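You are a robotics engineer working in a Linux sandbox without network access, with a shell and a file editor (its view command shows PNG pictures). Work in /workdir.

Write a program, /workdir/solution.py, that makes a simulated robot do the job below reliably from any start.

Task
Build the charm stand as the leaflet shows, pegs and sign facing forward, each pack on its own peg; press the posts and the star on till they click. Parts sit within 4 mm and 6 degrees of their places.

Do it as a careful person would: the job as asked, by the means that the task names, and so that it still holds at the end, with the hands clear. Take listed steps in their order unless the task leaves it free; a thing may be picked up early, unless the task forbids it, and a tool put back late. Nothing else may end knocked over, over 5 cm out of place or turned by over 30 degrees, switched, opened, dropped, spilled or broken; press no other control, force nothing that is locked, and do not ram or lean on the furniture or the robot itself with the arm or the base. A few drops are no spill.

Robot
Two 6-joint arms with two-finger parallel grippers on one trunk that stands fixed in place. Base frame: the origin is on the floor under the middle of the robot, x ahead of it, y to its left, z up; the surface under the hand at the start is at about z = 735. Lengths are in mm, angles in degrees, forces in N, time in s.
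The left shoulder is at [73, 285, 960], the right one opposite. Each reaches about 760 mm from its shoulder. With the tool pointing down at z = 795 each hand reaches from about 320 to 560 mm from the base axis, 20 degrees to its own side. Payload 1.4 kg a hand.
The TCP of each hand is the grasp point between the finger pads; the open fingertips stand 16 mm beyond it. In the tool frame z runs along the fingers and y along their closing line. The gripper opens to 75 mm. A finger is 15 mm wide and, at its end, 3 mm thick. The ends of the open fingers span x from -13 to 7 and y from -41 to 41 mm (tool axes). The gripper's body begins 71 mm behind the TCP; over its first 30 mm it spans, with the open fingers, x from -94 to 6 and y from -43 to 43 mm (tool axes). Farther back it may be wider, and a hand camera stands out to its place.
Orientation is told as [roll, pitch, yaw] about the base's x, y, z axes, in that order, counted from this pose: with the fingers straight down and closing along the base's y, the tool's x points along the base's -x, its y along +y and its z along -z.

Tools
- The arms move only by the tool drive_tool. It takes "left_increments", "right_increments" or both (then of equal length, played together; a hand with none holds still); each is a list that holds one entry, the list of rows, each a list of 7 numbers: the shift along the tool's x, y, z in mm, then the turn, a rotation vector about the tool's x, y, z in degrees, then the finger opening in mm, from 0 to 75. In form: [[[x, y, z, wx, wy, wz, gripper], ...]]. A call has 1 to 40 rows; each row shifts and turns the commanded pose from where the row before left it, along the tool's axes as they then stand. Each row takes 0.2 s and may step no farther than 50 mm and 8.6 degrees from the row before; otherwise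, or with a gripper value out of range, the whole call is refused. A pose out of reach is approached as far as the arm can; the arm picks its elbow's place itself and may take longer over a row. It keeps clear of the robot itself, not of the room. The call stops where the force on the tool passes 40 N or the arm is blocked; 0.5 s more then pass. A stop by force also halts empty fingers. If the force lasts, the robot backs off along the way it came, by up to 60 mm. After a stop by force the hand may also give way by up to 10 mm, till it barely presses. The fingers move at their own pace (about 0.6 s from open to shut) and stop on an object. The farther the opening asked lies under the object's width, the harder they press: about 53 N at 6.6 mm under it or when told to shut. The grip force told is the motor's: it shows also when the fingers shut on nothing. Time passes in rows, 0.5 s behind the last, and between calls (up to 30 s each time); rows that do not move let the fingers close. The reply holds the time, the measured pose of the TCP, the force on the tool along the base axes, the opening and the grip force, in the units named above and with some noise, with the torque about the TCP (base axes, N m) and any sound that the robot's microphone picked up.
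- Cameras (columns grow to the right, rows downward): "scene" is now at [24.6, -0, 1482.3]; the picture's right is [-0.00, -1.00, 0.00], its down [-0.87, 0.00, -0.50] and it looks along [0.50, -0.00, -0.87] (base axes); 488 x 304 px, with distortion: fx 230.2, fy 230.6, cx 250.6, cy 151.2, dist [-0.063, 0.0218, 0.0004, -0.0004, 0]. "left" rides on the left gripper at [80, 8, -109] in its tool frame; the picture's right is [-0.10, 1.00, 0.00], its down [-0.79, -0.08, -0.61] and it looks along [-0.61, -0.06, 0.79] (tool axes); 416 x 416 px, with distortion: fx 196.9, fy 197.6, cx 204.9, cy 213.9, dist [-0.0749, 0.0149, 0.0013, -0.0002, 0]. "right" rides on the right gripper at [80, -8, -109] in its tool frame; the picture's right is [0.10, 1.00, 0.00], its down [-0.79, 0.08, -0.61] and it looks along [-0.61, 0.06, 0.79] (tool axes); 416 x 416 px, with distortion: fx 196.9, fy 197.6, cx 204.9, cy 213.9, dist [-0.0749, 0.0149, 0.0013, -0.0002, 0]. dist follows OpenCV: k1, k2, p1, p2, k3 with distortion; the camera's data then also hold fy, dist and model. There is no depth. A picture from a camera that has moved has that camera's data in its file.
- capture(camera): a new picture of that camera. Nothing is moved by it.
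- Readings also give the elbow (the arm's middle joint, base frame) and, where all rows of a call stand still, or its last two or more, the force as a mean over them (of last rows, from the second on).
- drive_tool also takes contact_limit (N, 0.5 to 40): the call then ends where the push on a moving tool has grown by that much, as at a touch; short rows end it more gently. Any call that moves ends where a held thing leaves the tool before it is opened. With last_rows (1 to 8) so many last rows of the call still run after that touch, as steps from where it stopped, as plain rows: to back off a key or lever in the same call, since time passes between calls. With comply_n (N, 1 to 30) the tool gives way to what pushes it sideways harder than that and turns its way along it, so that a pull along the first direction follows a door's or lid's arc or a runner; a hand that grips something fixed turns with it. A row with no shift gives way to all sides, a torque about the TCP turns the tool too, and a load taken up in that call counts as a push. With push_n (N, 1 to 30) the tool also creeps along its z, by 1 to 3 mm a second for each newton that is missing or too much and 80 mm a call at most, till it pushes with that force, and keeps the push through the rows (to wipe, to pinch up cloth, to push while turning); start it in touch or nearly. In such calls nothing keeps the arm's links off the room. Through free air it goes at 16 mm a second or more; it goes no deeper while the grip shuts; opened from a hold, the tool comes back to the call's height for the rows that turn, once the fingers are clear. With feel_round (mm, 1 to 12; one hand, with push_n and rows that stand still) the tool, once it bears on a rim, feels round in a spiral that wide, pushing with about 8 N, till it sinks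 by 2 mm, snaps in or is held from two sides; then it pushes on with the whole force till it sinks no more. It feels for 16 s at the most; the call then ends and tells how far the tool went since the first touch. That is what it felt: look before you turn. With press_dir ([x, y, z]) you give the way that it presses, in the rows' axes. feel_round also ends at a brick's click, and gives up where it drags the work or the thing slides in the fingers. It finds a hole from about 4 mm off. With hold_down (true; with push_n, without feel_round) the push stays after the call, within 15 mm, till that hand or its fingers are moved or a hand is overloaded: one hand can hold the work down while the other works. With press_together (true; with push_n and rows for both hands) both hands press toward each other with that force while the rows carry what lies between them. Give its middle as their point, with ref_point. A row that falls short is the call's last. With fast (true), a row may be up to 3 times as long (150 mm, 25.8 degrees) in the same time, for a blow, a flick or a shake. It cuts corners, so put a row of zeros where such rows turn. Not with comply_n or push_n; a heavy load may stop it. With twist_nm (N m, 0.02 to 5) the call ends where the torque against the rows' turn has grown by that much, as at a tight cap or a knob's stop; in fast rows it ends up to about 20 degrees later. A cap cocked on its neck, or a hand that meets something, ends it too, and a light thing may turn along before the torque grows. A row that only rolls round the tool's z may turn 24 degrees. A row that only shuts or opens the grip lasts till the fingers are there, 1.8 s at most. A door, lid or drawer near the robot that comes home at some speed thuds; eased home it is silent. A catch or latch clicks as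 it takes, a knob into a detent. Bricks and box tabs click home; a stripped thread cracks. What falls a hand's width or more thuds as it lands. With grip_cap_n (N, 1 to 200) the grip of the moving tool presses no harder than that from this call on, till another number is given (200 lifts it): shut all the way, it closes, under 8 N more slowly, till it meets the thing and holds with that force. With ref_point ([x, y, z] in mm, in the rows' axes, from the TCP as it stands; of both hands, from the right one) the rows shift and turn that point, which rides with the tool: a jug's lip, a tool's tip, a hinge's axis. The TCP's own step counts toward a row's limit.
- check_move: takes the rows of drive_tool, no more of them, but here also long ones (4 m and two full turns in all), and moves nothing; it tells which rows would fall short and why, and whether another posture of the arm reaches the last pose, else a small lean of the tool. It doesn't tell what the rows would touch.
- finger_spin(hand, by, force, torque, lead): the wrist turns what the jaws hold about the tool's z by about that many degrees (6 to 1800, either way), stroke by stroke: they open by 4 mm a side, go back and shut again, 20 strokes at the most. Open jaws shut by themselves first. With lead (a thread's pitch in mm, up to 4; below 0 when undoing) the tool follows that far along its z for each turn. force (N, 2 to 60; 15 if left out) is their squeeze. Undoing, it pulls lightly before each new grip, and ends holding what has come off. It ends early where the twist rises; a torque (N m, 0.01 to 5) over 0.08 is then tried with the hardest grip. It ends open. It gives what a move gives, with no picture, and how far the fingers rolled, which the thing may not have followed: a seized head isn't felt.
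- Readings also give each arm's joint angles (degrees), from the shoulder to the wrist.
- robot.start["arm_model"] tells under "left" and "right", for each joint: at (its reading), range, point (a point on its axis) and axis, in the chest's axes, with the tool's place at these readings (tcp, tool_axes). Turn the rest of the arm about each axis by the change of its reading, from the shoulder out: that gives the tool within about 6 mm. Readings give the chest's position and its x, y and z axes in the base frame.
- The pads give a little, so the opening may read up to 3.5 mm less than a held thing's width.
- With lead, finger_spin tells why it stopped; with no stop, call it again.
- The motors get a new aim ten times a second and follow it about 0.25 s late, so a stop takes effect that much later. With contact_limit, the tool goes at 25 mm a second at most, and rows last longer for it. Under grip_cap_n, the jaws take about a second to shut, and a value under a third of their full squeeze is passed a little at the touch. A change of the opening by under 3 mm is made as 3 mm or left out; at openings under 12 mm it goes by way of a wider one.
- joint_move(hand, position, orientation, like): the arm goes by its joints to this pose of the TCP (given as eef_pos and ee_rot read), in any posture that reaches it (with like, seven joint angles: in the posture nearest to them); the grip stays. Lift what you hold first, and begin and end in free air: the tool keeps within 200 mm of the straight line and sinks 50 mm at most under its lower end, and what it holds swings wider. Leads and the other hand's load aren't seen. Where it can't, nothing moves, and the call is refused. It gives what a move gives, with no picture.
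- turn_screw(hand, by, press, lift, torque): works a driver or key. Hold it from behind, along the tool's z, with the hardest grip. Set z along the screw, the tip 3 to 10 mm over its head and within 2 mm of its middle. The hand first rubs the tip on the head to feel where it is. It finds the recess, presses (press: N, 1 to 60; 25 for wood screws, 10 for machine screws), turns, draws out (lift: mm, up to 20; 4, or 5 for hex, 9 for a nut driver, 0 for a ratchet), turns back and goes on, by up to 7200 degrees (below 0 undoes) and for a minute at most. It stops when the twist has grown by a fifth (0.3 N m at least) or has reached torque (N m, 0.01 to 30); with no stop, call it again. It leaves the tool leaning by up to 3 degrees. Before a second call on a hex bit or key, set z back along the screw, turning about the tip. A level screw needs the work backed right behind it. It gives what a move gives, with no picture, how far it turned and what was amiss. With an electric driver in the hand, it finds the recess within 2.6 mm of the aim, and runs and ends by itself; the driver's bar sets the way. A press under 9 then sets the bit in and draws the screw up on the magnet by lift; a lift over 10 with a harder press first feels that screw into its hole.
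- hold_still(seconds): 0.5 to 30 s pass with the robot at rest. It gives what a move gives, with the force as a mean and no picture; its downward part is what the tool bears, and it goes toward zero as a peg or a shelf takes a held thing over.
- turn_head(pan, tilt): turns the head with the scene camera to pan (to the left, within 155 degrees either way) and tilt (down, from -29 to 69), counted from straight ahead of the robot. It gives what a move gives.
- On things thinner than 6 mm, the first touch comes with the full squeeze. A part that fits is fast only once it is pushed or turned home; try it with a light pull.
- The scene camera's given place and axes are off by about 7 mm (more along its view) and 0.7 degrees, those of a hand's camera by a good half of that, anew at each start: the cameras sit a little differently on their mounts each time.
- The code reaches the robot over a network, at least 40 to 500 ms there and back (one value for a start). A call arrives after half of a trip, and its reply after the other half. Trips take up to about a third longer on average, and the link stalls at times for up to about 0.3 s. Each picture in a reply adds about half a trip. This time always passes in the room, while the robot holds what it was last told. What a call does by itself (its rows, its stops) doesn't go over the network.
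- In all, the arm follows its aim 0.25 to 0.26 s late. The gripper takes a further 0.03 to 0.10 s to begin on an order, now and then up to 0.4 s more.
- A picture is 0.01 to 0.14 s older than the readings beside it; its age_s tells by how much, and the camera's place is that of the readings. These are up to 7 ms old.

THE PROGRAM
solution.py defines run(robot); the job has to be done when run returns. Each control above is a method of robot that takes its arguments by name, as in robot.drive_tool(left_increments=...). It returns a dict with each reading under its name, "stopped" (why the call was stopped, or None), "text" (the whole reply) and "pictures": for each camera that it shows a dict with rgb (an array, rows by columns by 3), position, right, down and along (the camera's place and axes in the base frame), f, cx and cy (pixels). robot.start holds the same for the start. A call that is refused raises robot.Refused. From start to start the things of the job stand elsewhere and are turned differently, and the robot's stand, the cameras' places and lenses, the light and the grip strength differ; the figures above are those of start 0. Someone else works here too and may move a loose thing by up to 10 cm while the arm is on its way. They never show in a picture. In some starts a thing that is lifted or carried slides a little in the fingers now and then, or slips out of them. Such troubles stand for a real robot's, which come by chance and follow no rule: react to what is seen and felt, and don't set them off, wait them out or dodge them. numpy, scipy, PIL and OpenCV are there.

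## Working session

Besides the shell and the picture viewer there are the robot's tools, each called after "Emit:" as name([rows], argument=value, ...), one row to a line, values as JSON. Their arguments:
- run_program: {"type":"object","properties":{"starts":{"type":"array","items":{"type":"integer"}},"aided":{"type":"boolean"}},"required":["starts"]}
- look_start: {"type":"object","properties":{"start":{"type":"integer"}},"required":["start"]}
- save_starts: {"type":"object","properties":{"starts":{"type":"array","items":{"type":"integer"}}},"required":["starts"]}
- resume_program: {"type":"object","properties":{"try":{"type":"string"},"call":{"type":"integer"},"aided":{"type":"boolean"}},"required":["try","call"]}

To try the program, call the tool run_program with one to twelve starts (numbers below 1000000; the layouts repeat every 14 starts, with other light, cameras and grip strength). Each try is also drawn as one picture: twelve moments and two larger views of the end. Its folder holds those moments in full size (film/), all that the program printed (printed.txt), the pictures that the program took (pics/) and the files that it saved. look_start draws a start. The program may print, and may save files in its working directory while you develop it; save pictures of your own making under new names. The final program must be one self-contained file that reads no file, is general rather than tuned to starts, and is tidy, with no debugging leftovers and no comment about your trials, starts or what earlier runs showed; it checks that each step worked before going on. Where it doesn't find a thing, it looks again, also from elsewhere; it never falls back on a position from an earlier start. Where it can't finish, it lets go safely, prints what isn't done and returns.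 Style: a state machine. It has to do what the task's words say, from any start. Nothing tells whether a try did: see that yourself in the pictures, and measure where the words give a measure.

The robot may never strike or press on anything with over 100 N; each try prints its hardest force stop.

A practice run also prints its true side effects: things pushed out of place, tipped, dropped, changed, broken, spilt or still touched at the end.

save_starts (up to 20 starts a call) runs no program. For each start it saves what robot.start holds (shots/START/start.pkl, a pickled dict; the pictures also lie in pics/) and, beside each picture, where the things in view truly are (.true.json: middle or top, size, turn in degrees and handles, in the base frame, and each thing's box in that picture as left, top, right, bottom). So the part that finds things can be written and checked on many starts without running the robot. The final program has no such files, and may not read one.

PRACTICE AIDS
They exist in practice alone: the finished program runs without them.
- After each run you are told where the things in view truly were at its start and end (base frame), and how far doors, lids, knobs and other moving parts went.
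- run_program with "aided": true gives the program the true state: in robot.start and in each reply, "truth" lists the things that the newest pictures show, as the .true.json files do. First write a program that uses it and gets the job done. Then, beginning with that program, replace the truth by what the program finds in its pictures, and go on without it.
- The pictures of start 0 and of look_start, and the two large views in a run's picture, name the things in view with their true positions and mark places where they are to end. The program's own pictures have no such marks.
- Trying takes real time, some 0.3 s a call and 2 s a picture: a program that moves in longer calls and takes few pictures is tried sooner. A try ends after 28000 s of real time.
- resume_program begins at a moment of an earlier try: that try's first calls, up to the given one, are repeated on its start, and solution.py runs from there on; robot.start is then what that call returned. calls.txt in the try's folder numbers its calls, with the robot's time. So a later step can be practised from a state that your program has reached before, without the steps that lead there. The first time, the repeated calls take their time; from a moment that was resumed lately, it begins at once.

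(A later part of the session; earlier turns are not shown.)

```bash
cd /workdir && wc -l src/*.py && cat src/a_base.py src/b_vision.py
```

```text
   362 src/a_base.py
   288 src/b_vision.py
   459 src/c_belief.py
   189 src/d_motion.py
   330 src/e_plan.py
   800 src/f_job.py
  2428 total
"""Builds the charm stand: posts, rails, packs, sign and star, in the leaflet's order.

A Kalman filter holds the errors of the arms and cameras and the pose of every part. It is fed by
fitting the parts' edges to each picture. Grips and paths are planned against that belief, and a
state machine takes each part through pick, seat and check.

Lengths are in mm and angles in degrees; a twist is a shift and a rotation vector in radians.
A part's frame has its origin under its middle, x to its back, y to the robot's left and z up.
"""
import itertools
from collections import Counter, namedtuple

import cv2
import numpy as np
from scipy.spatial import ConvexHull
from scipy.spatial.transform import Rotation

TABLE = 735.0
DEG = np.pi / 180
X, Y, Z = np.eye(3)


# ---------------------------------------------------------------- geometry

def pose(shift=(0, 0, 0), turn=(0, 0, 0)):
    """Pose from a shift and a rotation vector in degrees."""
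    m = np.eye(4)
    m[:3, :3] = cv2.Rodrigues(np.asarray(turn, float) * DEG)[0]
    m[:3, 3] = shift
    return m


def frame(x, y, z, origin=(0, 0, 0)):
    m = np.eye(4)
    m[:3] = np.array([x, y, z, origin], float).T
    return m


def inv(m):
    return np.linalg.inv(m)


def place(m, points):
    """Points under one pose or a stack of poses."""
    points = np.asarray(points, float)
    shift = m[..., :3, 3] if points.ndim == 1 else m[..., None, :3, 3]
    return points @ np.swapaxes(m[..., :3, :3], -1, -2) + shift


def unit(v):
    return v / np.maximum(np.linalg.norm(v, axis=-1, keepdims=True), 1e-9)


def twisted(m, twist):
    return m @ pose(twist[:3], twist[3:] / DEG)


def twist_between(a, b):
    d = inv(a) @ b
    return np.r_[d[:3, 3], Rotation.from_matrix(d[:3, :3]).as_rotvec()]


def apart(a, b):
    """Distance and angle between two poses."""
    twist = twist_between(a, b)
    return np.linalg.norm(twist[:3]), np.linalg.norm(twist[3:]) / DEG


def line(a, b, step=10.0):
    """Poses on the straight way from a to b, both included."""
    twist = twist_between(a, b)
    count = int(max(np.linalg.norm(twist[:3]), 150 * np.linalg.norm(twist[3:])) / step) + 2
    return np.array([twisted(a, twist * t) for t in np.linspace(0, 1, count)])


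def adjoint(m):
    r = m[:3, :3]
    return np.block([[r, np.cross(m[:3, 3], r.T).T], [np.zeros((3, 3)), r]])


def spread(shift, turn):
    """Covariance of a twist from its standard deviations in mm and degrees."""
    return np.diag(np.r_[np.ones(3) * shift, np.ones(3) * turn * DEG] ** 2)


def yaw_of(m):
    return np.arctan2(m[1, 0] - m[0, 1], m[0, 0] + m[1, 1]) / DEG


def turns_about(axis, angles):
    return Rotation.from_rotvec(np.outer(angles, axis) * DEG).as_matrix()


# ---------------------------------------------------------------- arm kinematics

SIDES = {'left': 1, 'right': -1}
JOINT_LOW = np.array([-148, -88, 14, -88, 2, -118.0])
JOINT_HIGH = np.array([173, 118, 175, 88, 178, 118.0])
JOINT_ZERO = np.array([0, 0, 90, 0, 90, 0.0])
LINK_MASSES = [(1.24, (80, 0, 1092)), (0.85, (200, 0, 1278)), (0.46, (385, 0, 1290)),
               (0.35, (410, 0, 1288)), (0.65, (485, 0, 1280))]
FINGERS_DOWN = frame(-X, Y, -Z)

Posture = namedtuple('Posture', 'tool points axes weight')


def other_hand(hand):
    return 'right' if hand == 'left' else 'left'


def refined(waypoints):
    """The same way through the joints' space, in steps of two degrees at the most."""
    return np.vstack([waypoints[:1]] + [np.linspace(a, b, int(abs(b - a).max() / 2) + 2)[1:]
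                                        for a, b in zip(waypoints, waypoints[1:])])


def forward(hand, joints):
    """Tool pose, joint axes and gravity torques (N m) for rows of joint angles."""
    side = SIDES[hand]
    joints = np.atleast_2d(joints)
    across = 300 * side * Y
    pivots = np.array([(60, 0, 919), (80, 0, 960), (80, 0, 1224), (325, 0, 1284), (399, 0, 1284),
                       (434, 0, 1284)]) + across
    link = np.tile(np.eye(4), (len(joints), 1, 1))
    points, axes, links = [], [], []
    for pivot, axis, angles in zip(pivots, (-side * Z, Y, Y, Y, side * Z, -side * X), (joints - JOINT_ZERO).T):
        points.append(place(link, pivot))
        axes.append(link[:, :3, :3] @ axis)
        step = np.tile(np.eye(4), (len(joints), 1, 1))
        step[:, :3, :3] = turns_about(axis, angles)
        step[:, :3, 3] = pivot - step[:, :3, :3] @ pivot
        link = link @ step
        links.append(link)
    points, axes = np.stack(points, 1), np.stack(axes, 1)
    weight = np.zeros((len(joints), 6))
    for i, (mass, centre) in enumerate(LINK_MASSES, 2):
        lever = place(links[i - 1], centre + across)[:, None] - points[:, :i]
        weight[:, :i] += (np.cross(lever, -9.81e-3 * mass * Z) * axes[:, :i]).sum(2)
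    return Posture(link @ frame(-Z, Y, X, np.array([565.3, 0, 1240]) + across), points, axes, weight)


def inverse(hand, tools):
    """Joint angles for a stack of tool poses; the elbow is straight where a pose is out of reach."""
    side = SIDES[hand]
    tools = np.reshape(tools, (-1, 4, 4))
    x, z = tools[:, :3, 0], tools[:, :3, 2]
    wrist = tools[:, :3, 3] - 166.3 * z - 44 * x - (60, 300 * side, 960)
    azimuth = np.arctan2(wrist[:, 1], wrist[:, 0])
    out = np.c_[np.cos(azimuth), np.sin(azimuth), 0 * azimuth]
    left = np.cross(Z, out)
    swing = np.arcsin(np.clip((z * left).sum(1), -1, 1))
    pitch = np.arctan2(-z[:, 2], (z * out).sum(1))
    under = -out * np.sin(pitch)[:, None] - Z * np.cos(pitch)[:, None]
    roll = np.arctan2((x * np.cross(z, under)).sum(1), (x * under).sum(1))
    ahead = np.hypot(wrist[:, 0], wrist[:, 1]) - 20 - 74 * np.cos(pitch)
    above = wrist[:, 2] + 74 * np.sin(pitch)
    upper, fore = 264.0, np.hypot(245, 60)
    bend = np.arccos(np.clip((ahead ** 2 + above ** 2 - upper ** 2 - fore ** 2) / (2 * upper * fore), -1, 1))
    shoulder = np.arctan2(ahead, above) - np.arctan2(fore * np.sin(bend), upper + fore * np.cos(bend))
    elbow = bend + np.arctan2(60, 245)
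    flex = (pitch - shoulder - elbow + 1.5 * np.pi) % (2 * np.pi) - np.pi
    return np.c_[-side * azimuth, shoulder, elbow, flex, np.pi / 2 + side * swing, -side * roll] / DEG


def joint_room(joints):
    """Degrees left to the nearest joint limit; a nearly straight elbow counts as one."""
    room = np.minimum(joints - JOINT_LOW, JOINT_HIGH - joints)
    room[..., 2] = np.minimum(room[..., 2], (joints[..., 2] - JOINT_LOW[2] - 8) / 2)
    return room.min(-1)


# ---------------------------------------------------------------- bodies

FRONT = frame(-Y, Z, -X)
MOST_PLANES = 14


def rectangle(a, b, x=0.0, y=0.0):
    return np.array([(-a, -b), (a, -b), (a, b), (-a, b)]) / 2 + (x, y)


def circle(radius, count=12):
    angles = np.arange(count) * 2 * np.pi / count
    return np.c_[np.cos(angles), np.sin(angles)] * radius * 1.017


def at_height(outline, z):
    return np.c_[outline, np.full(len(outline), z)]


class Body:
    """Convex pieces, with the edges and the spots of colour that a camera can find on them."""

    def __init__(self):
        self.pieces, self.corners, self.rims, self.edges, self.spots = [], [], [], [], []

    def edge(self, a, b, normal, other_normal, rounded=False):
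        self.edges.append(np.r_[a, b, normal, other_normal, rounded])

    def loft(self, low, high):
        """A convex piece between two outlines with as many corners each."""
        corners = np.r_[low, high]
        planes = np.unique(ConvexHull(corners).equations.round(4), axis=0)
        self.pieces.append(np.resize(planes, (MOST_PLANES, 4)))
        self.corners.append(corners)
        for a, b in zip(np.r_[low, high, low], np.r_[np.roll(low, 1, 0), np.roll(high, 1, 0), high]):
            self.rims.append(np.linspace(a, b, int(np.linalg.norm(b - a) / 6) + 2))
        return self

    def block(self, outline, low, high, where=np.eye(4)):
        return self.loft(place(where, at_height(outline, low)), place(where, at_height(outline, high)))

    def prism(self, outline, low, high, where=np.eye(4), rounded=False, based=True):
        """A piece whose edges show; `based` tells whether those round its base do."""
        outline = np.array(outline, float)
        sides = np.roll(outline, -1, 0) - outline
        normals = unit(at_height(sides[:, ::-1] * (1, -1), 0)) @ where[:3, :3].T
        bottom, top = place(where, at_height(outline, low)), place(where, at_height(outline, high))
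        for i, normal in enumerate(normals):
            j = (i + 1) % len(outline)
            if based:
                self.edge(bottom[i], bottom[j], normal, -where[:3, 2])
            self.edge(top[i], top[j], normal, where[:3, 2])
            self.edge(bottom[i], top[i], normal, normals[i - 1], rounded)
        return self.block(outline[ConvexHull(outline).vertices], low, high, where)

    def outline(self, outline, where):
        """The border of a label or a hole in a face."""
        corners = place(where, at_height(outline, 0))
        for a, b in zip(corners, np.roll(corners, 1, 0)):
            self.edge(a, b, where[:3, 2], where[:3, 2])
        return self

    def colour(self, xs, ys, zs):
        """A grid of points inside the body that show its colour from any side."""
        self.spots += list(itertools.product(xs, ys, zs))
        return self

    def done(self):
        self.pieces, self.edges, self.spots = np.array(self.pieces), np.array(self.edges), np.array(self.spots, float)
        self.rims = np.unique(np.vstack(self.rims).round(2), axis=0)
        self.centre = (self.rims.min(0) + self.rims.max(0)) / 2
        points = np.random.default_rng(0).uniform(self.rims.min(0), self.rims.max(0), (400, 3))
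        self.filling = points[self.distance(points) < 0][:50]
        self.radius = np.linalg.norm(self.rims - self.centre, axis=1).max()
        return self

    def resting(self, turn):
        """The pose in which it lies on a level top when turned over like that."""
        return pose(-place(pose(turn=turn), self.rims)[:, 2].min() * Z, turn)

    def distance(self, points):
        """How far points in the body's frame lie outside it (at least)."""
        return (np.tensordot(points, self.pieces[..., :3], (-1, -1)) + self.pieces[..., 3]).max(-1).min(-1)


def joined(members):
    """One body from bodies and their poses; the first gives the spots."""
    whole = Body()
    for body, at in members:
        whole.pieces += list(body.pieces @ inv(at))
        whole.corners += [place(at, corners) for corners in body.corners]
        whole.rims.append(place(at, body.rims))
        a, b, normal, other_normal, rounded = np.split(body.edges, [3, 6, 9, 12], 1)
        whole.edges += list(np.c_[place(at, a), place(at, b), normal @ at[:3, :3].T, other_normal @ at[:3, :3].T, rounded])
    whole.spots = list(place(members[0][1], members[0][0].spots))
    return whole.done()


FOOT_TOP, STUD_BACK, STUD_APART = 18.0, 22.0, 112.0
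POST_SHOULDER, POST_TOP, RAIL_TOP, SIGN_TOP = 66.0, 94.0, 14.0, 36.0
PEG_APART, PEG_HEIGHT, PEG_TIP, PEG_RADIUS = 66.0, 9.0, -53.0, 2.3
HOLE_TOP = 61.2


def foot_body():
    body = Body().prism(rectangle(98.7, 259), 0, 17.3).colour((-35, 0, 35), np.linspace(-115, 115, 7), [12])
    for side in (-1, 1):
        body.prism(rectangle(10, 10, STUD_BACK, side * STUD_APART), 17.3, 30.8)
    return body.done()


def post_body():
    body = Body().prism(rectangle(21.8, 21.8), 0, 65.8).prism(rectangle(10, 10), 65.8, 92.5)
    return body.colour((-5, 5), (-5, 5), (8, 24, 42, 58)).colour([0], [0], (74, 86)).done()


def rail_body():
    body = Body().prism(rectangle(22, 250), 0, RAIL_TOP).colour((-3, 3), np.linspace(-94, 94, 9), [10])
    for side in (-1, 1):
        body.outline(rectangle(11.4, 11.4, 0, side * STUD_APART), pose(RAIL_TOP * Z))
        body.outline(rectangle(11.4, 11.4, 0, side * STUD_APART), pose(turn=180 * X))
    for y in (-PEG_APART, 0, PEG_APART):
        body.prism(circle(PEG_RADIUS), 11, -PEG_TIP, pose((0, y, PEG_HEIGHT)) @ FRONT, rounded=True, based=False)
    return body.done()


def sign_body():
    body = Body().prism(rectangle(20, 250), 0, SIGN_TOP).prism(circle(2.7), SIGN_TOP, 43.7, rounded=True)
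    return body.colour([0], np.linspace(-115, 115, 9), (6, 31)).done()


def pack_body():
    tab = [(-20, 42), (20, 42), (20, 61), (15, 66), (-15, 66), (-20, 61)]
    hole = [(-5.7, 48), (5.7, 48), (8.7, 52.5), (0, HOLE_TOP), (-8.7, 52.5)]
    body = Body().prism(rectangle(18, 40), 0, 42).prism(tab, -1.3, 1.3, FRONT)
    for face in (np.eye(4), pose(turn=180 * Z)):
        body.outline(rectangle(34, 34, 0, 21.2), face @ pose(-9 * X) @ FRONT).outline(hole, face @ pose(-1.3 * X) @ FRONT)
    return body.colour([0], (-14, 14), (46, 53, 60)).colour((-5, 5), (-12, 0, 12), [41]).colour([0], [0], [21]).done()


def star_body():
    angles = np.pi / 2 + np.arange(10) * np.pi / 5
    star = np.c_[np.cos(angles), np.sin(angles)] * np.tile([17, 9.2], 5)[:, None] + (0, 21.5)
    body = Body().prism(circle(10), 0, 11.7, rounded=True).prism(star, -4, 4, FRONT)
    return body.colour([0], (-6, 0, 6), (5, 16, 24)).colour([0], [0], [31]).done()


def leaflet_body():
    sheet = pose(turn=27 * Y) @ FRONT
    body = Body().outline(rectangle(420, 297, 0, 148.5), sheet)
    body.block([(0, 0), (193, 0), (135, 264.6)], -210, 210, frame(X, Z, -Y))
    body.spots = list(place(sheet, [(u, v, 0) for u in np.linspace(-195, 195, 7) for v in np.linspace(15, 280, 6)]))
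    return body.done()


BODIES = {'foot': foot_body(), 'post': post_body(), 'rail': rail_body(), 'sign': sign_body(),
          'pack': pack_body(), 'star': star_body(), 'leaflet': leaflet_body()}
TOPPLES = {'post': [90 * Y], 'pack': [90 * Y, 90 * X], 'rail': [180 * X, 90 * Y], 'sign': [90 * Y, -90 * Y],
           'star': [103 * Y, 77 * X, 90 * Y]}
PLATFORM = Body().block(rectangle(120, 880, 108), TABLE, 852).done()

CAMERA_MOUNTS = {'left': pose((80.4, 7.8, -109.3), (-28.45, -31.39, 91.76)),
                 'right': pose((80.3, -7.8, -109.6), (-30.56, -27.74, 81.1))}
FINGER_OUTLINES = [[(6.4, 2.6, 16.0), (6.6, 7.4, -12.3), (6.8, 23.7, -51.8)],
                   [(-3.8, -0.05, 16.1), (-17.2, -0.2, 0.4), (-62.3, 3.1, -48.0)]]
FINGER_SECTIONS = [(16, -3.8, 2.6), (-12.3, -29, 7.4), (-52, -66, 24), (-71, -90, 28)]
GRIPPERS = {}


def gripper_body(hand, opening):
    """Fingers, housing, wrist and camera in the tool's frame."""
    key = hand, round(opening)
    if key not in GRIPPERS:
        body = Body()
        for side in (-1, 1):
            def outward(points):
                return (np.array(points, float) + key[1] / 2 * Y) * (1, side, 1)

            sections = [outward([(6.5, 0, z), (6.5, thick, z), (back, thick, z), (back, 0, z)])
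                        for z, back, thick in FINGER_SECTIONS]
            for low, high in zip(sections, sections[1:]):
                body.loft(low, high)
            for outline in map(outward, FINGER_OUTLINES):
< truncated lines 363-385 >
...oints along edge weight spots share')
Fit = namedtuple('Fit', 'pose covariance edges colour share')


class Picture:
    """One camera picture, with its lens and the maps that models are scored on."""

    def __init__(self, data):
        self.focal = np.array([data['f'], data.get('fy', data['f'])])
        self.middle = np.array([data['cx'], data['cy']])
        self.lens = np.array(data['dist'], float)
        u, _, v = np.linalg.svd(np.array([data['right'], data['down'], data['along']]).T)
        self.given = frame(*(u @ v).T, data['position'])
        rgb = np.asarray(data['rgb'], np.float32)
        self.size = np.array(rgb.shape[1::-1])
        self.light = 255 * (rgb / 255) ** 2.2
        self.log = np.log(rgb + 10)
        self.chroma = cv2.GaussianBlur(self.log[..., [0, 2]] - self.log[..., [1]], (0, 0), 0.6)
        self.camera = self.pose = self.arms = self.mat = None  # the belief fills these in
        self.maps = {}

    def project(self, points):
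        depth = np.maximum(points[..., 2], 1e-3)
        x, y = points[..., 0] / depth, points[..., 1] / depth
        r2 = np.minimum(x * x + y * y, 4)
        k1, k2, p1, p2, k3 = self.lens
        gain = 1 + r2 * (k1 + r2 * (k2 + r2 * k3))
        return np.stack([x * gain + 2 * p1 * x * y + p2 * (r2 + 2 * x * x),
                         y * gain + p1 * (r2 + 2 * y * y) + 2 * p2 * x * y], -1) * self.focal + self.middle

    def on_plane(self, camera, pixels, z):
        """Where the pixels' rays meet the level plane at that height; far away if they don't."""
        flat = (np.asarray(pixels, float) - self.middle) / self.focal
        rays = at_height(cv2.undistortPoints(flat[:, None], np.eye(3), self.lens)[:, 0], 1) @ camera[:3, :3].T
        return camera[:3, 3] + rays * (abs(camera[2, 3] - z) / np.maximum(-rays[:, 2], 1e-3))[:, None]

    def shows(self, points):
        pixels = self.project(points)
        return (points[:, 2] > 20) & (pixels > 4).all(1) & (pixels < self.size - 5).all(1)

    def covered(self, things):
        """A mask of the pixels that bodies at their poses in the world take up."""
        mask = np.zeros(self.size[::-1], np.uint8)
        for body, at in things:
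            for corners in body.corners:
                points = place(inv(self.pose) @ at, corners)
                if points[:, 2].min() > 10:
                    cv2.fillConvexPoly(mask, cv2.convexHull(np.int32(self.project(points).round())), 1)
        return mask > 0

    def lookup(self, layers, pixels, layer=0, outside=0.25):
        at = np.round(pixels).astype(int)
        inside = (at >= 0).all(-1) & (at < self.size).all(-1)
        at = np.clip(at, 0, self.size - 1)
        return np.where(inside, layers[layer, at[..., 1], at[..., 0]], outside)

    def edge_maps(self, blur):
        """For each direction, how clearly an edge lies across it (0 to 1)."""
        if 'edges' not in self.maps:
            grey = self.log.mean(2, keepdims=True)
            smooth = cv2.GaussianBlur(0.6 * grey + 1.6 * (self.log - grey), (0, 0), 0.7)
            dx, dy = cv2.Sobel(smooth, -1, 1, 0) / 8, cv2.Sobel(smooth, -1, 0, 1) / 8
            xx, xy, yy = (dx * dx).sum(2), (dx * dy).sum(2), (dy * dy).sum(2)
            self.maps['edges'] = []
            for angle in np.arange(DIRECTIONS, dtype=np.float32) * np.float32(np.pi / DIRECTIONS):
                c, s = np.cos(angle), np.sin(angle)
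                power = np.maximum(xx * c * c + 2 * xy * c * s + yy * s * s, 0)
                power *= (power / (xx + yy + 1e-9)) ** 6
                self.maps['edges'].append(power / (power + 0.035 ** 2))
        if blur not in self.maps:
            layers = np.array([cv2.GaussianBlur(layer, (0, 0), blur) for layer in self.maps['edges']])
            self.maps[blur] = np.minimum(layers * (1 + blur ** 2 / 2) ** 0.5, 1)
        return self.maps[blur]

    def colour_map(self, colour, blur=0.5):
        """How well each pixel agrees with a colour, against the colour that suits it best (0 to 1)."""
        if 'misfits' not in self.maps:
            chroma, misfits = self.chroma - self.mat.astype(np.float32), {}
            for name, ends in COLOURS.items():
                a, b = np.float32(ends)
                t = np.clip((chroma - a) @ (b - a) / ((b - a) @ (b - a)), 0, 1)
                misfits[name] = np.linalg.norm(chroma - a - t[..., None] * (b - a), axis=2)
            least = np.min(list(misfits.values()), 0)
            self.maps['misfits'] = {name: misfit - least for name, misfit in misfits.items()}
        if (colour, blur) not in self.maps:
            agreement = np.exp(-(self.maps['misfits'][colour] / 0.09) ** 2)
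            self.maps[colour, blur] = cv2.GaussianBlur(agreement, (0, 0), blur)[None]
        return self.maps[colour, blur]

    def patches(self, colour, taken):
        """A mask of where a colour shows outside the mask `taken`, with labels and other small gaps filled."""
        shown = (self.colour_map(colour, 1.0)[0] > 0.45) & ~taken
        return (cv2.morphologyEx(np.uint8(shown), cv2.MORPH_CLOSE, np.ones((9, 9))) > 0) & ~taken

    def nearest_edges(self, pixels, normals, reach):
        """Offset along each normal to the edge found there, and that edge's contrast."""
        steps = np.arange(-reach - 1, reach + 1.01, 0.5)
        profile = 0
        for aside in (-1, 0, 1):
            at = (pixels + aside * normals[:, ::-1] * (-1, 1))[:, None] + normals[:, None] * steps[:, None]
            profile = profile + cv2.remap(self.light, np.float32(at), None, cv2.INTER_CUBIC,
                                          borderMode=cv2.BORDER_REPLICATE) / 3
        slope = np.linalg.norm(profile[:, 3:] - profile[:, :-3], axis=2) / 1.5
        slope = slope / np.sqrt(np.maximum(profile.mean((1, 2)), 8) / 60)[:, None]
        steps = (steps[3:] + steps[:-3])[1:-1] / 2
        before, here, after = slope[:, :-2], slope[:, 1:-1], slope[:, 2:]
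        merit = ((here >= before) & (here > after)) * np.minimum(here, 15) * np.exp(-0.5 * (steps / (0.6 * reach)) ** 2)
        best = np.arange(len(pixels)), merit.argmax(1)
        a, b, c = before[best], here[best], after[best]
        found = merit[best] > 0
        return found * (steps[best[1]] + 0.25 * (a - c) / np.minimum(a - 2 * b + c, -1e-6)), found * b


def screens(body, seen_from, grow=0.0):
    """A body's pieces as planes in a camera's frame, for telling what they hide."""
    planes = body.pieces @ inv(seen_from)
    planes[..., 3] -= grow
    return planes


def hidden(points, planes):
    if not len(planes) or not len(points):
        return np.zeros(len(points), bool)
    rate = np.tensordot(points, planes[..., :3], (1, 2))
    crossing = -planes[..., 3] / np.where(abs(rate) < 1e-9, 1e-9, rate)
    enter = np.where(rate < 0, crossing, 0).max(2)
    leave = np.where(rate >= 0, crossing, 1).min(2)
    return (np.maximum(enter, 0) < np.minimum(leave, 1)).any(1)


def visible_marks(picture, body, seen, others, step):
    """Points on the body's edges, `step` pixels apart, and its spots, as far as the camera sees them."""
    a, b, normal, other_normal, rounded = np.split(body.edges, [3, 6, 9, 12], 1)
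    view = inv(seen)[:3, 3] - (a + b) / 2
    facing, other_facing = (normal * view).sum(1), (other_normal * view).sum(1)
    outline = facing * other_facing < 0
    shown = np.where(rounded[:, 0] > 0, outline, np.maximum(facing, other_facing) > 0)
    length = np.linalg.norm(picture.project(place(seen, a)) - picture.project(place(seen, b)), axis=1)
    counts = np.clip(np.round(length / step), 1, 80).astype(int) * shown
    edge = np.repeat(np.arange(len(counts)), counts)
    fraction = (np.arange(len(edge)) - np.repeat(np.cumsum(counts) - counts, counts) + 0.5) / counts[edge]
    points = a[edge] + (b - a)[edge] * fraction[:, None]
    own = ~hidden(place(seen, points), screens(body, seen, -0.15))
    points, edge = points[own], edge[own]
    weight = np.where(outline[edge], 1.0, 0.4) * np.minimum(length / np.maximum(counts, 1) / step, 1)[edge]
    spots = body.spots.reshape(-1, 3)
    every = place(seen, np.r_[points, spots])
    clear = picture.shows(every)
    clear[clear] = ~hidden(every[clear], others)
    clear, clear_spots = clear[:len(points)], clear[len(points):]
    return Marks(points[clear], unit(b - a)[edge[clear]], edge[clear], weight[clear], spots[clear_spots],
                 weight[clear].sum() / max(weight.sum(), 1e-6))


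def pixel_motion(picture, seen, points):
    """Pixels of points on a body, and how they change with a twist of that body."""
    pixels = picture.project(place(seen, points))
    shift = np.stack([picture.project(place(seen, points + 0.01 * axis)) - pixels for axis in np.eye(3)], -1) / 0.01
    return pixels, np.concatenate([shift, np.cross(points[:, None], shift)], -1)


def edge_normals(picture, seen, marks):
    along = picture.project(place(seen, marks.points + 0.1 * marks.along)) - picture.project(place(seen, marks.points))
    return unit(along)[:, ::-1] * (1, -1)


def agreement(picture, colour, marks, normals, pixels, blur):
    """Edge and colour scores for sets of pixels, which hold the edge points first and then the spots."""
    count = len(marks.points)
    direction = np.round(np.arctan2(normals[:, 1], normals[:, 0]) / np.pi * DIRECTIONS).astype(int) % DIRECTIONS
    edges = picture.lookup(picture.edge_maps(blur), pixels[..., :count, :], direction) @ marks.weight / marks.weight.sum()
    if not len(marks.spots):
        return edges, np.full_like(edges, 0.5)
    return edges, picture.lookup(picture.colour_map(colour, blur), pixels[..., count:, :]).mean(-1)


def search_pose(picture, colour, marks, seen, covariance, random):
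    """The best twist of the body within its uncertainty, by shrinking clouds of samples."""
    pixels, motion = pixel_motion(picture, seen, np.r_[marks.points, marks.spots])
    root = np.linalg.cholesky(covariance)
    motion = motion @ root
    doubt = np.linalg.norm(motion, axis=(1, 2)).mean()
    if doubt < 0.8:
        return np.zeros(6)
    normals = edge_normals(picture, seen, marks)
    cloud = random.normal(size=(int(np.clip(300 * doubt, 400, 4000)), 6))
    for blur in [b for b in (4.0, 4.0, 2.5, 2.5, 1.5, 1.5, 0.7, 0.7) if b < max(doubt / 1.5, 1.6)]:
        edges, hue = agreement(picture, colour, marks, normals, pixels + np.tensordot(cloud, motion, (1, 2)), blur)
        best = cloud[np.argsort(0.003 * (cloud ** 2).sum(1) - edges - 0.4 * hue)[:30]]
        cloud = np.r_[best, np.repeat(best, 16, 0) + random.normal(size=(480, 6)) * min(0.8 * blur / doubt, 0.5)]
    return root @ best[0]


def fit_body(picture, body, colour, seen, covariance, others, random):
    """Fits a body to a picture from its expected pose in the camera's frame; None if too little shows."""
    size = picture.focal[0] * body.radius / np.linalg.norm(place(seen, body.centre))
    marks = visible_marks(picture, body, seen, others, np.clip(size / 12, 2, 8))
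    if marks.weight.sum() < 6:
        return None
    twist = search_pose(picture, colour, marks, seen, covariance, random)
    prior = np.linalg.inv(covariance)
    for reach in (3, 2, 1.5, 1.5):
        fitted = twisted(seen, twist)
        marks = visible_marks(picture, body, fitted, others, 2)
        if marks.weight.sum() < 6:
            return None
        pixels, motion = pixel_motion(picture, fitted, marks.points)
        normals = edge_normals(picture, fitted, marks)
        offsets, contrast = picture.nearest_edges(pixels, normals, reach)
        slope = np.einsum('ni,nij->nj', normals, motion)
        shared_error = 0.15 ** 2 + 0.2 ** 2 * (slope[:, :3] ** 2).sum(1)
        change = np.zeros(6)
        for _ in range(4):
            misfit = (offsets - slope @ change) / (reach / 4)
            weight = marks.weight ** 0.5 * contrast ** 2 / (contrast ** 2 + 36) / (1 + misfit ** 2) ** 2 / 0.4 ** 2
            if reach < 2:
                weight /= 1 + shared_error * np.bincount(marks.edge, weight)[marks.edge]
            information = prior + slope.T @ (slope * weight[:, None])
            change = np.linalg.solve(information, slope.T @ (weight * offsets) - prior @ twist)
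        twist = twist_between(seen, twisted(fitted, change))
    fitted = twisted(seen, twist)
    pixels = picture.project(place(fitted, np.r_[marks.points, marks.spots]))
    return Fit(fitted, np.linalg.inv(information), *agreement(picture, colour, marks, normals, pixels, 0.7), marks.share)


def merit(fit):
    return -1.0 if fit is None else fit.edges + 0.4 * fit.colour


def convincing(fit):
    return fit is not None and fit.edges > 0.3 and fit.colour > 0.3 and merit(fit) > 0.6


def rough_places(picture, body, colour, rests, taken, inside, most):
    """Likely poses of a body that rests on the table in one of the given ways, best first.

    Other things, which may hide some of it, show in the mask `taken`.
    """
    camera = picture.pose
    shown = picture.patches(colour, taken)
    rows, columns = np.nonzero(shown | taken & (cv2.blur(np.float32(shown), (41, 41)) > 0.03))
    if not len(rows):
        return []
    found = []
    for rest, yaws in rests:
        middle = place(rest, body.spots.mean(0))
        cell = np.clip(body.radius / 20, 3, 10)
        seeds = picture.on_plane(camera, np.c_[columns, rows], TABLE + middle[2])
        seeds = np.unique(np.round(seeds[inside(seeds), :2] / cell), axis=0) * cell
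        tiles = np.unique(seeds // 150, axis=0, return_inverse=True)[1].ravel()
        for tile, yaw in itertools.product(np.unique(tiles), yaws):
            spots = at_height(seeds[tiles == tile], TABLE)
            centre = spots.mean(0)
            turned = pose(centre, yaw * Z) @ pose(-middle * (1, 1, 0)) @ rest
            seen = inv(camera) @ turned
            size = picture.focal[0] * body.radius / np.linalg.norm(seen[:3, 3])
            marks = visible_marks(picture, body, seen, [], max(size / 6, 2.5))
            if marks.weight.sum() < 4:
                continue
            points = place(seen, np.r_[marks.points, marks.spots, body.filling]) + ((spots - centre) @ camera[:3, :3])[:, None]
            pixels, filling = np.split(picture.project(points), [-len(body.filling)], 1)
            edges, hue = agreement(picture, colour, marks, edge_normals(picture, seen, marks), pixels, 1.5)
            spill = 1 - picture.lookup((shown | taken)[None], filling, outside=1).mean(-1)
            score = edges + 0.2 * hue + 0.5 * (picture.lookup(shown[None], filling).mean(-1) - spill)
            found += [(score[i], pose(spots[i] - centre) @ turned) for i in np.argsort(-score)[:3]]
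    found.sort(key=lambda entry: -entry[0])
    chosen = []
    for _, candidate in found[:15 * most]:
        near = [apart(*(at @ pose(body.centre) for at in (candidate, other))) for other in chosen]
        if not any(d < 6 and a < 20 for d, a in near) and sum(d < 15 for d, _ in near) < most - 6:
            chosen.append(candidate)
            if len(chosen) == most:
                break
    return chosen
```

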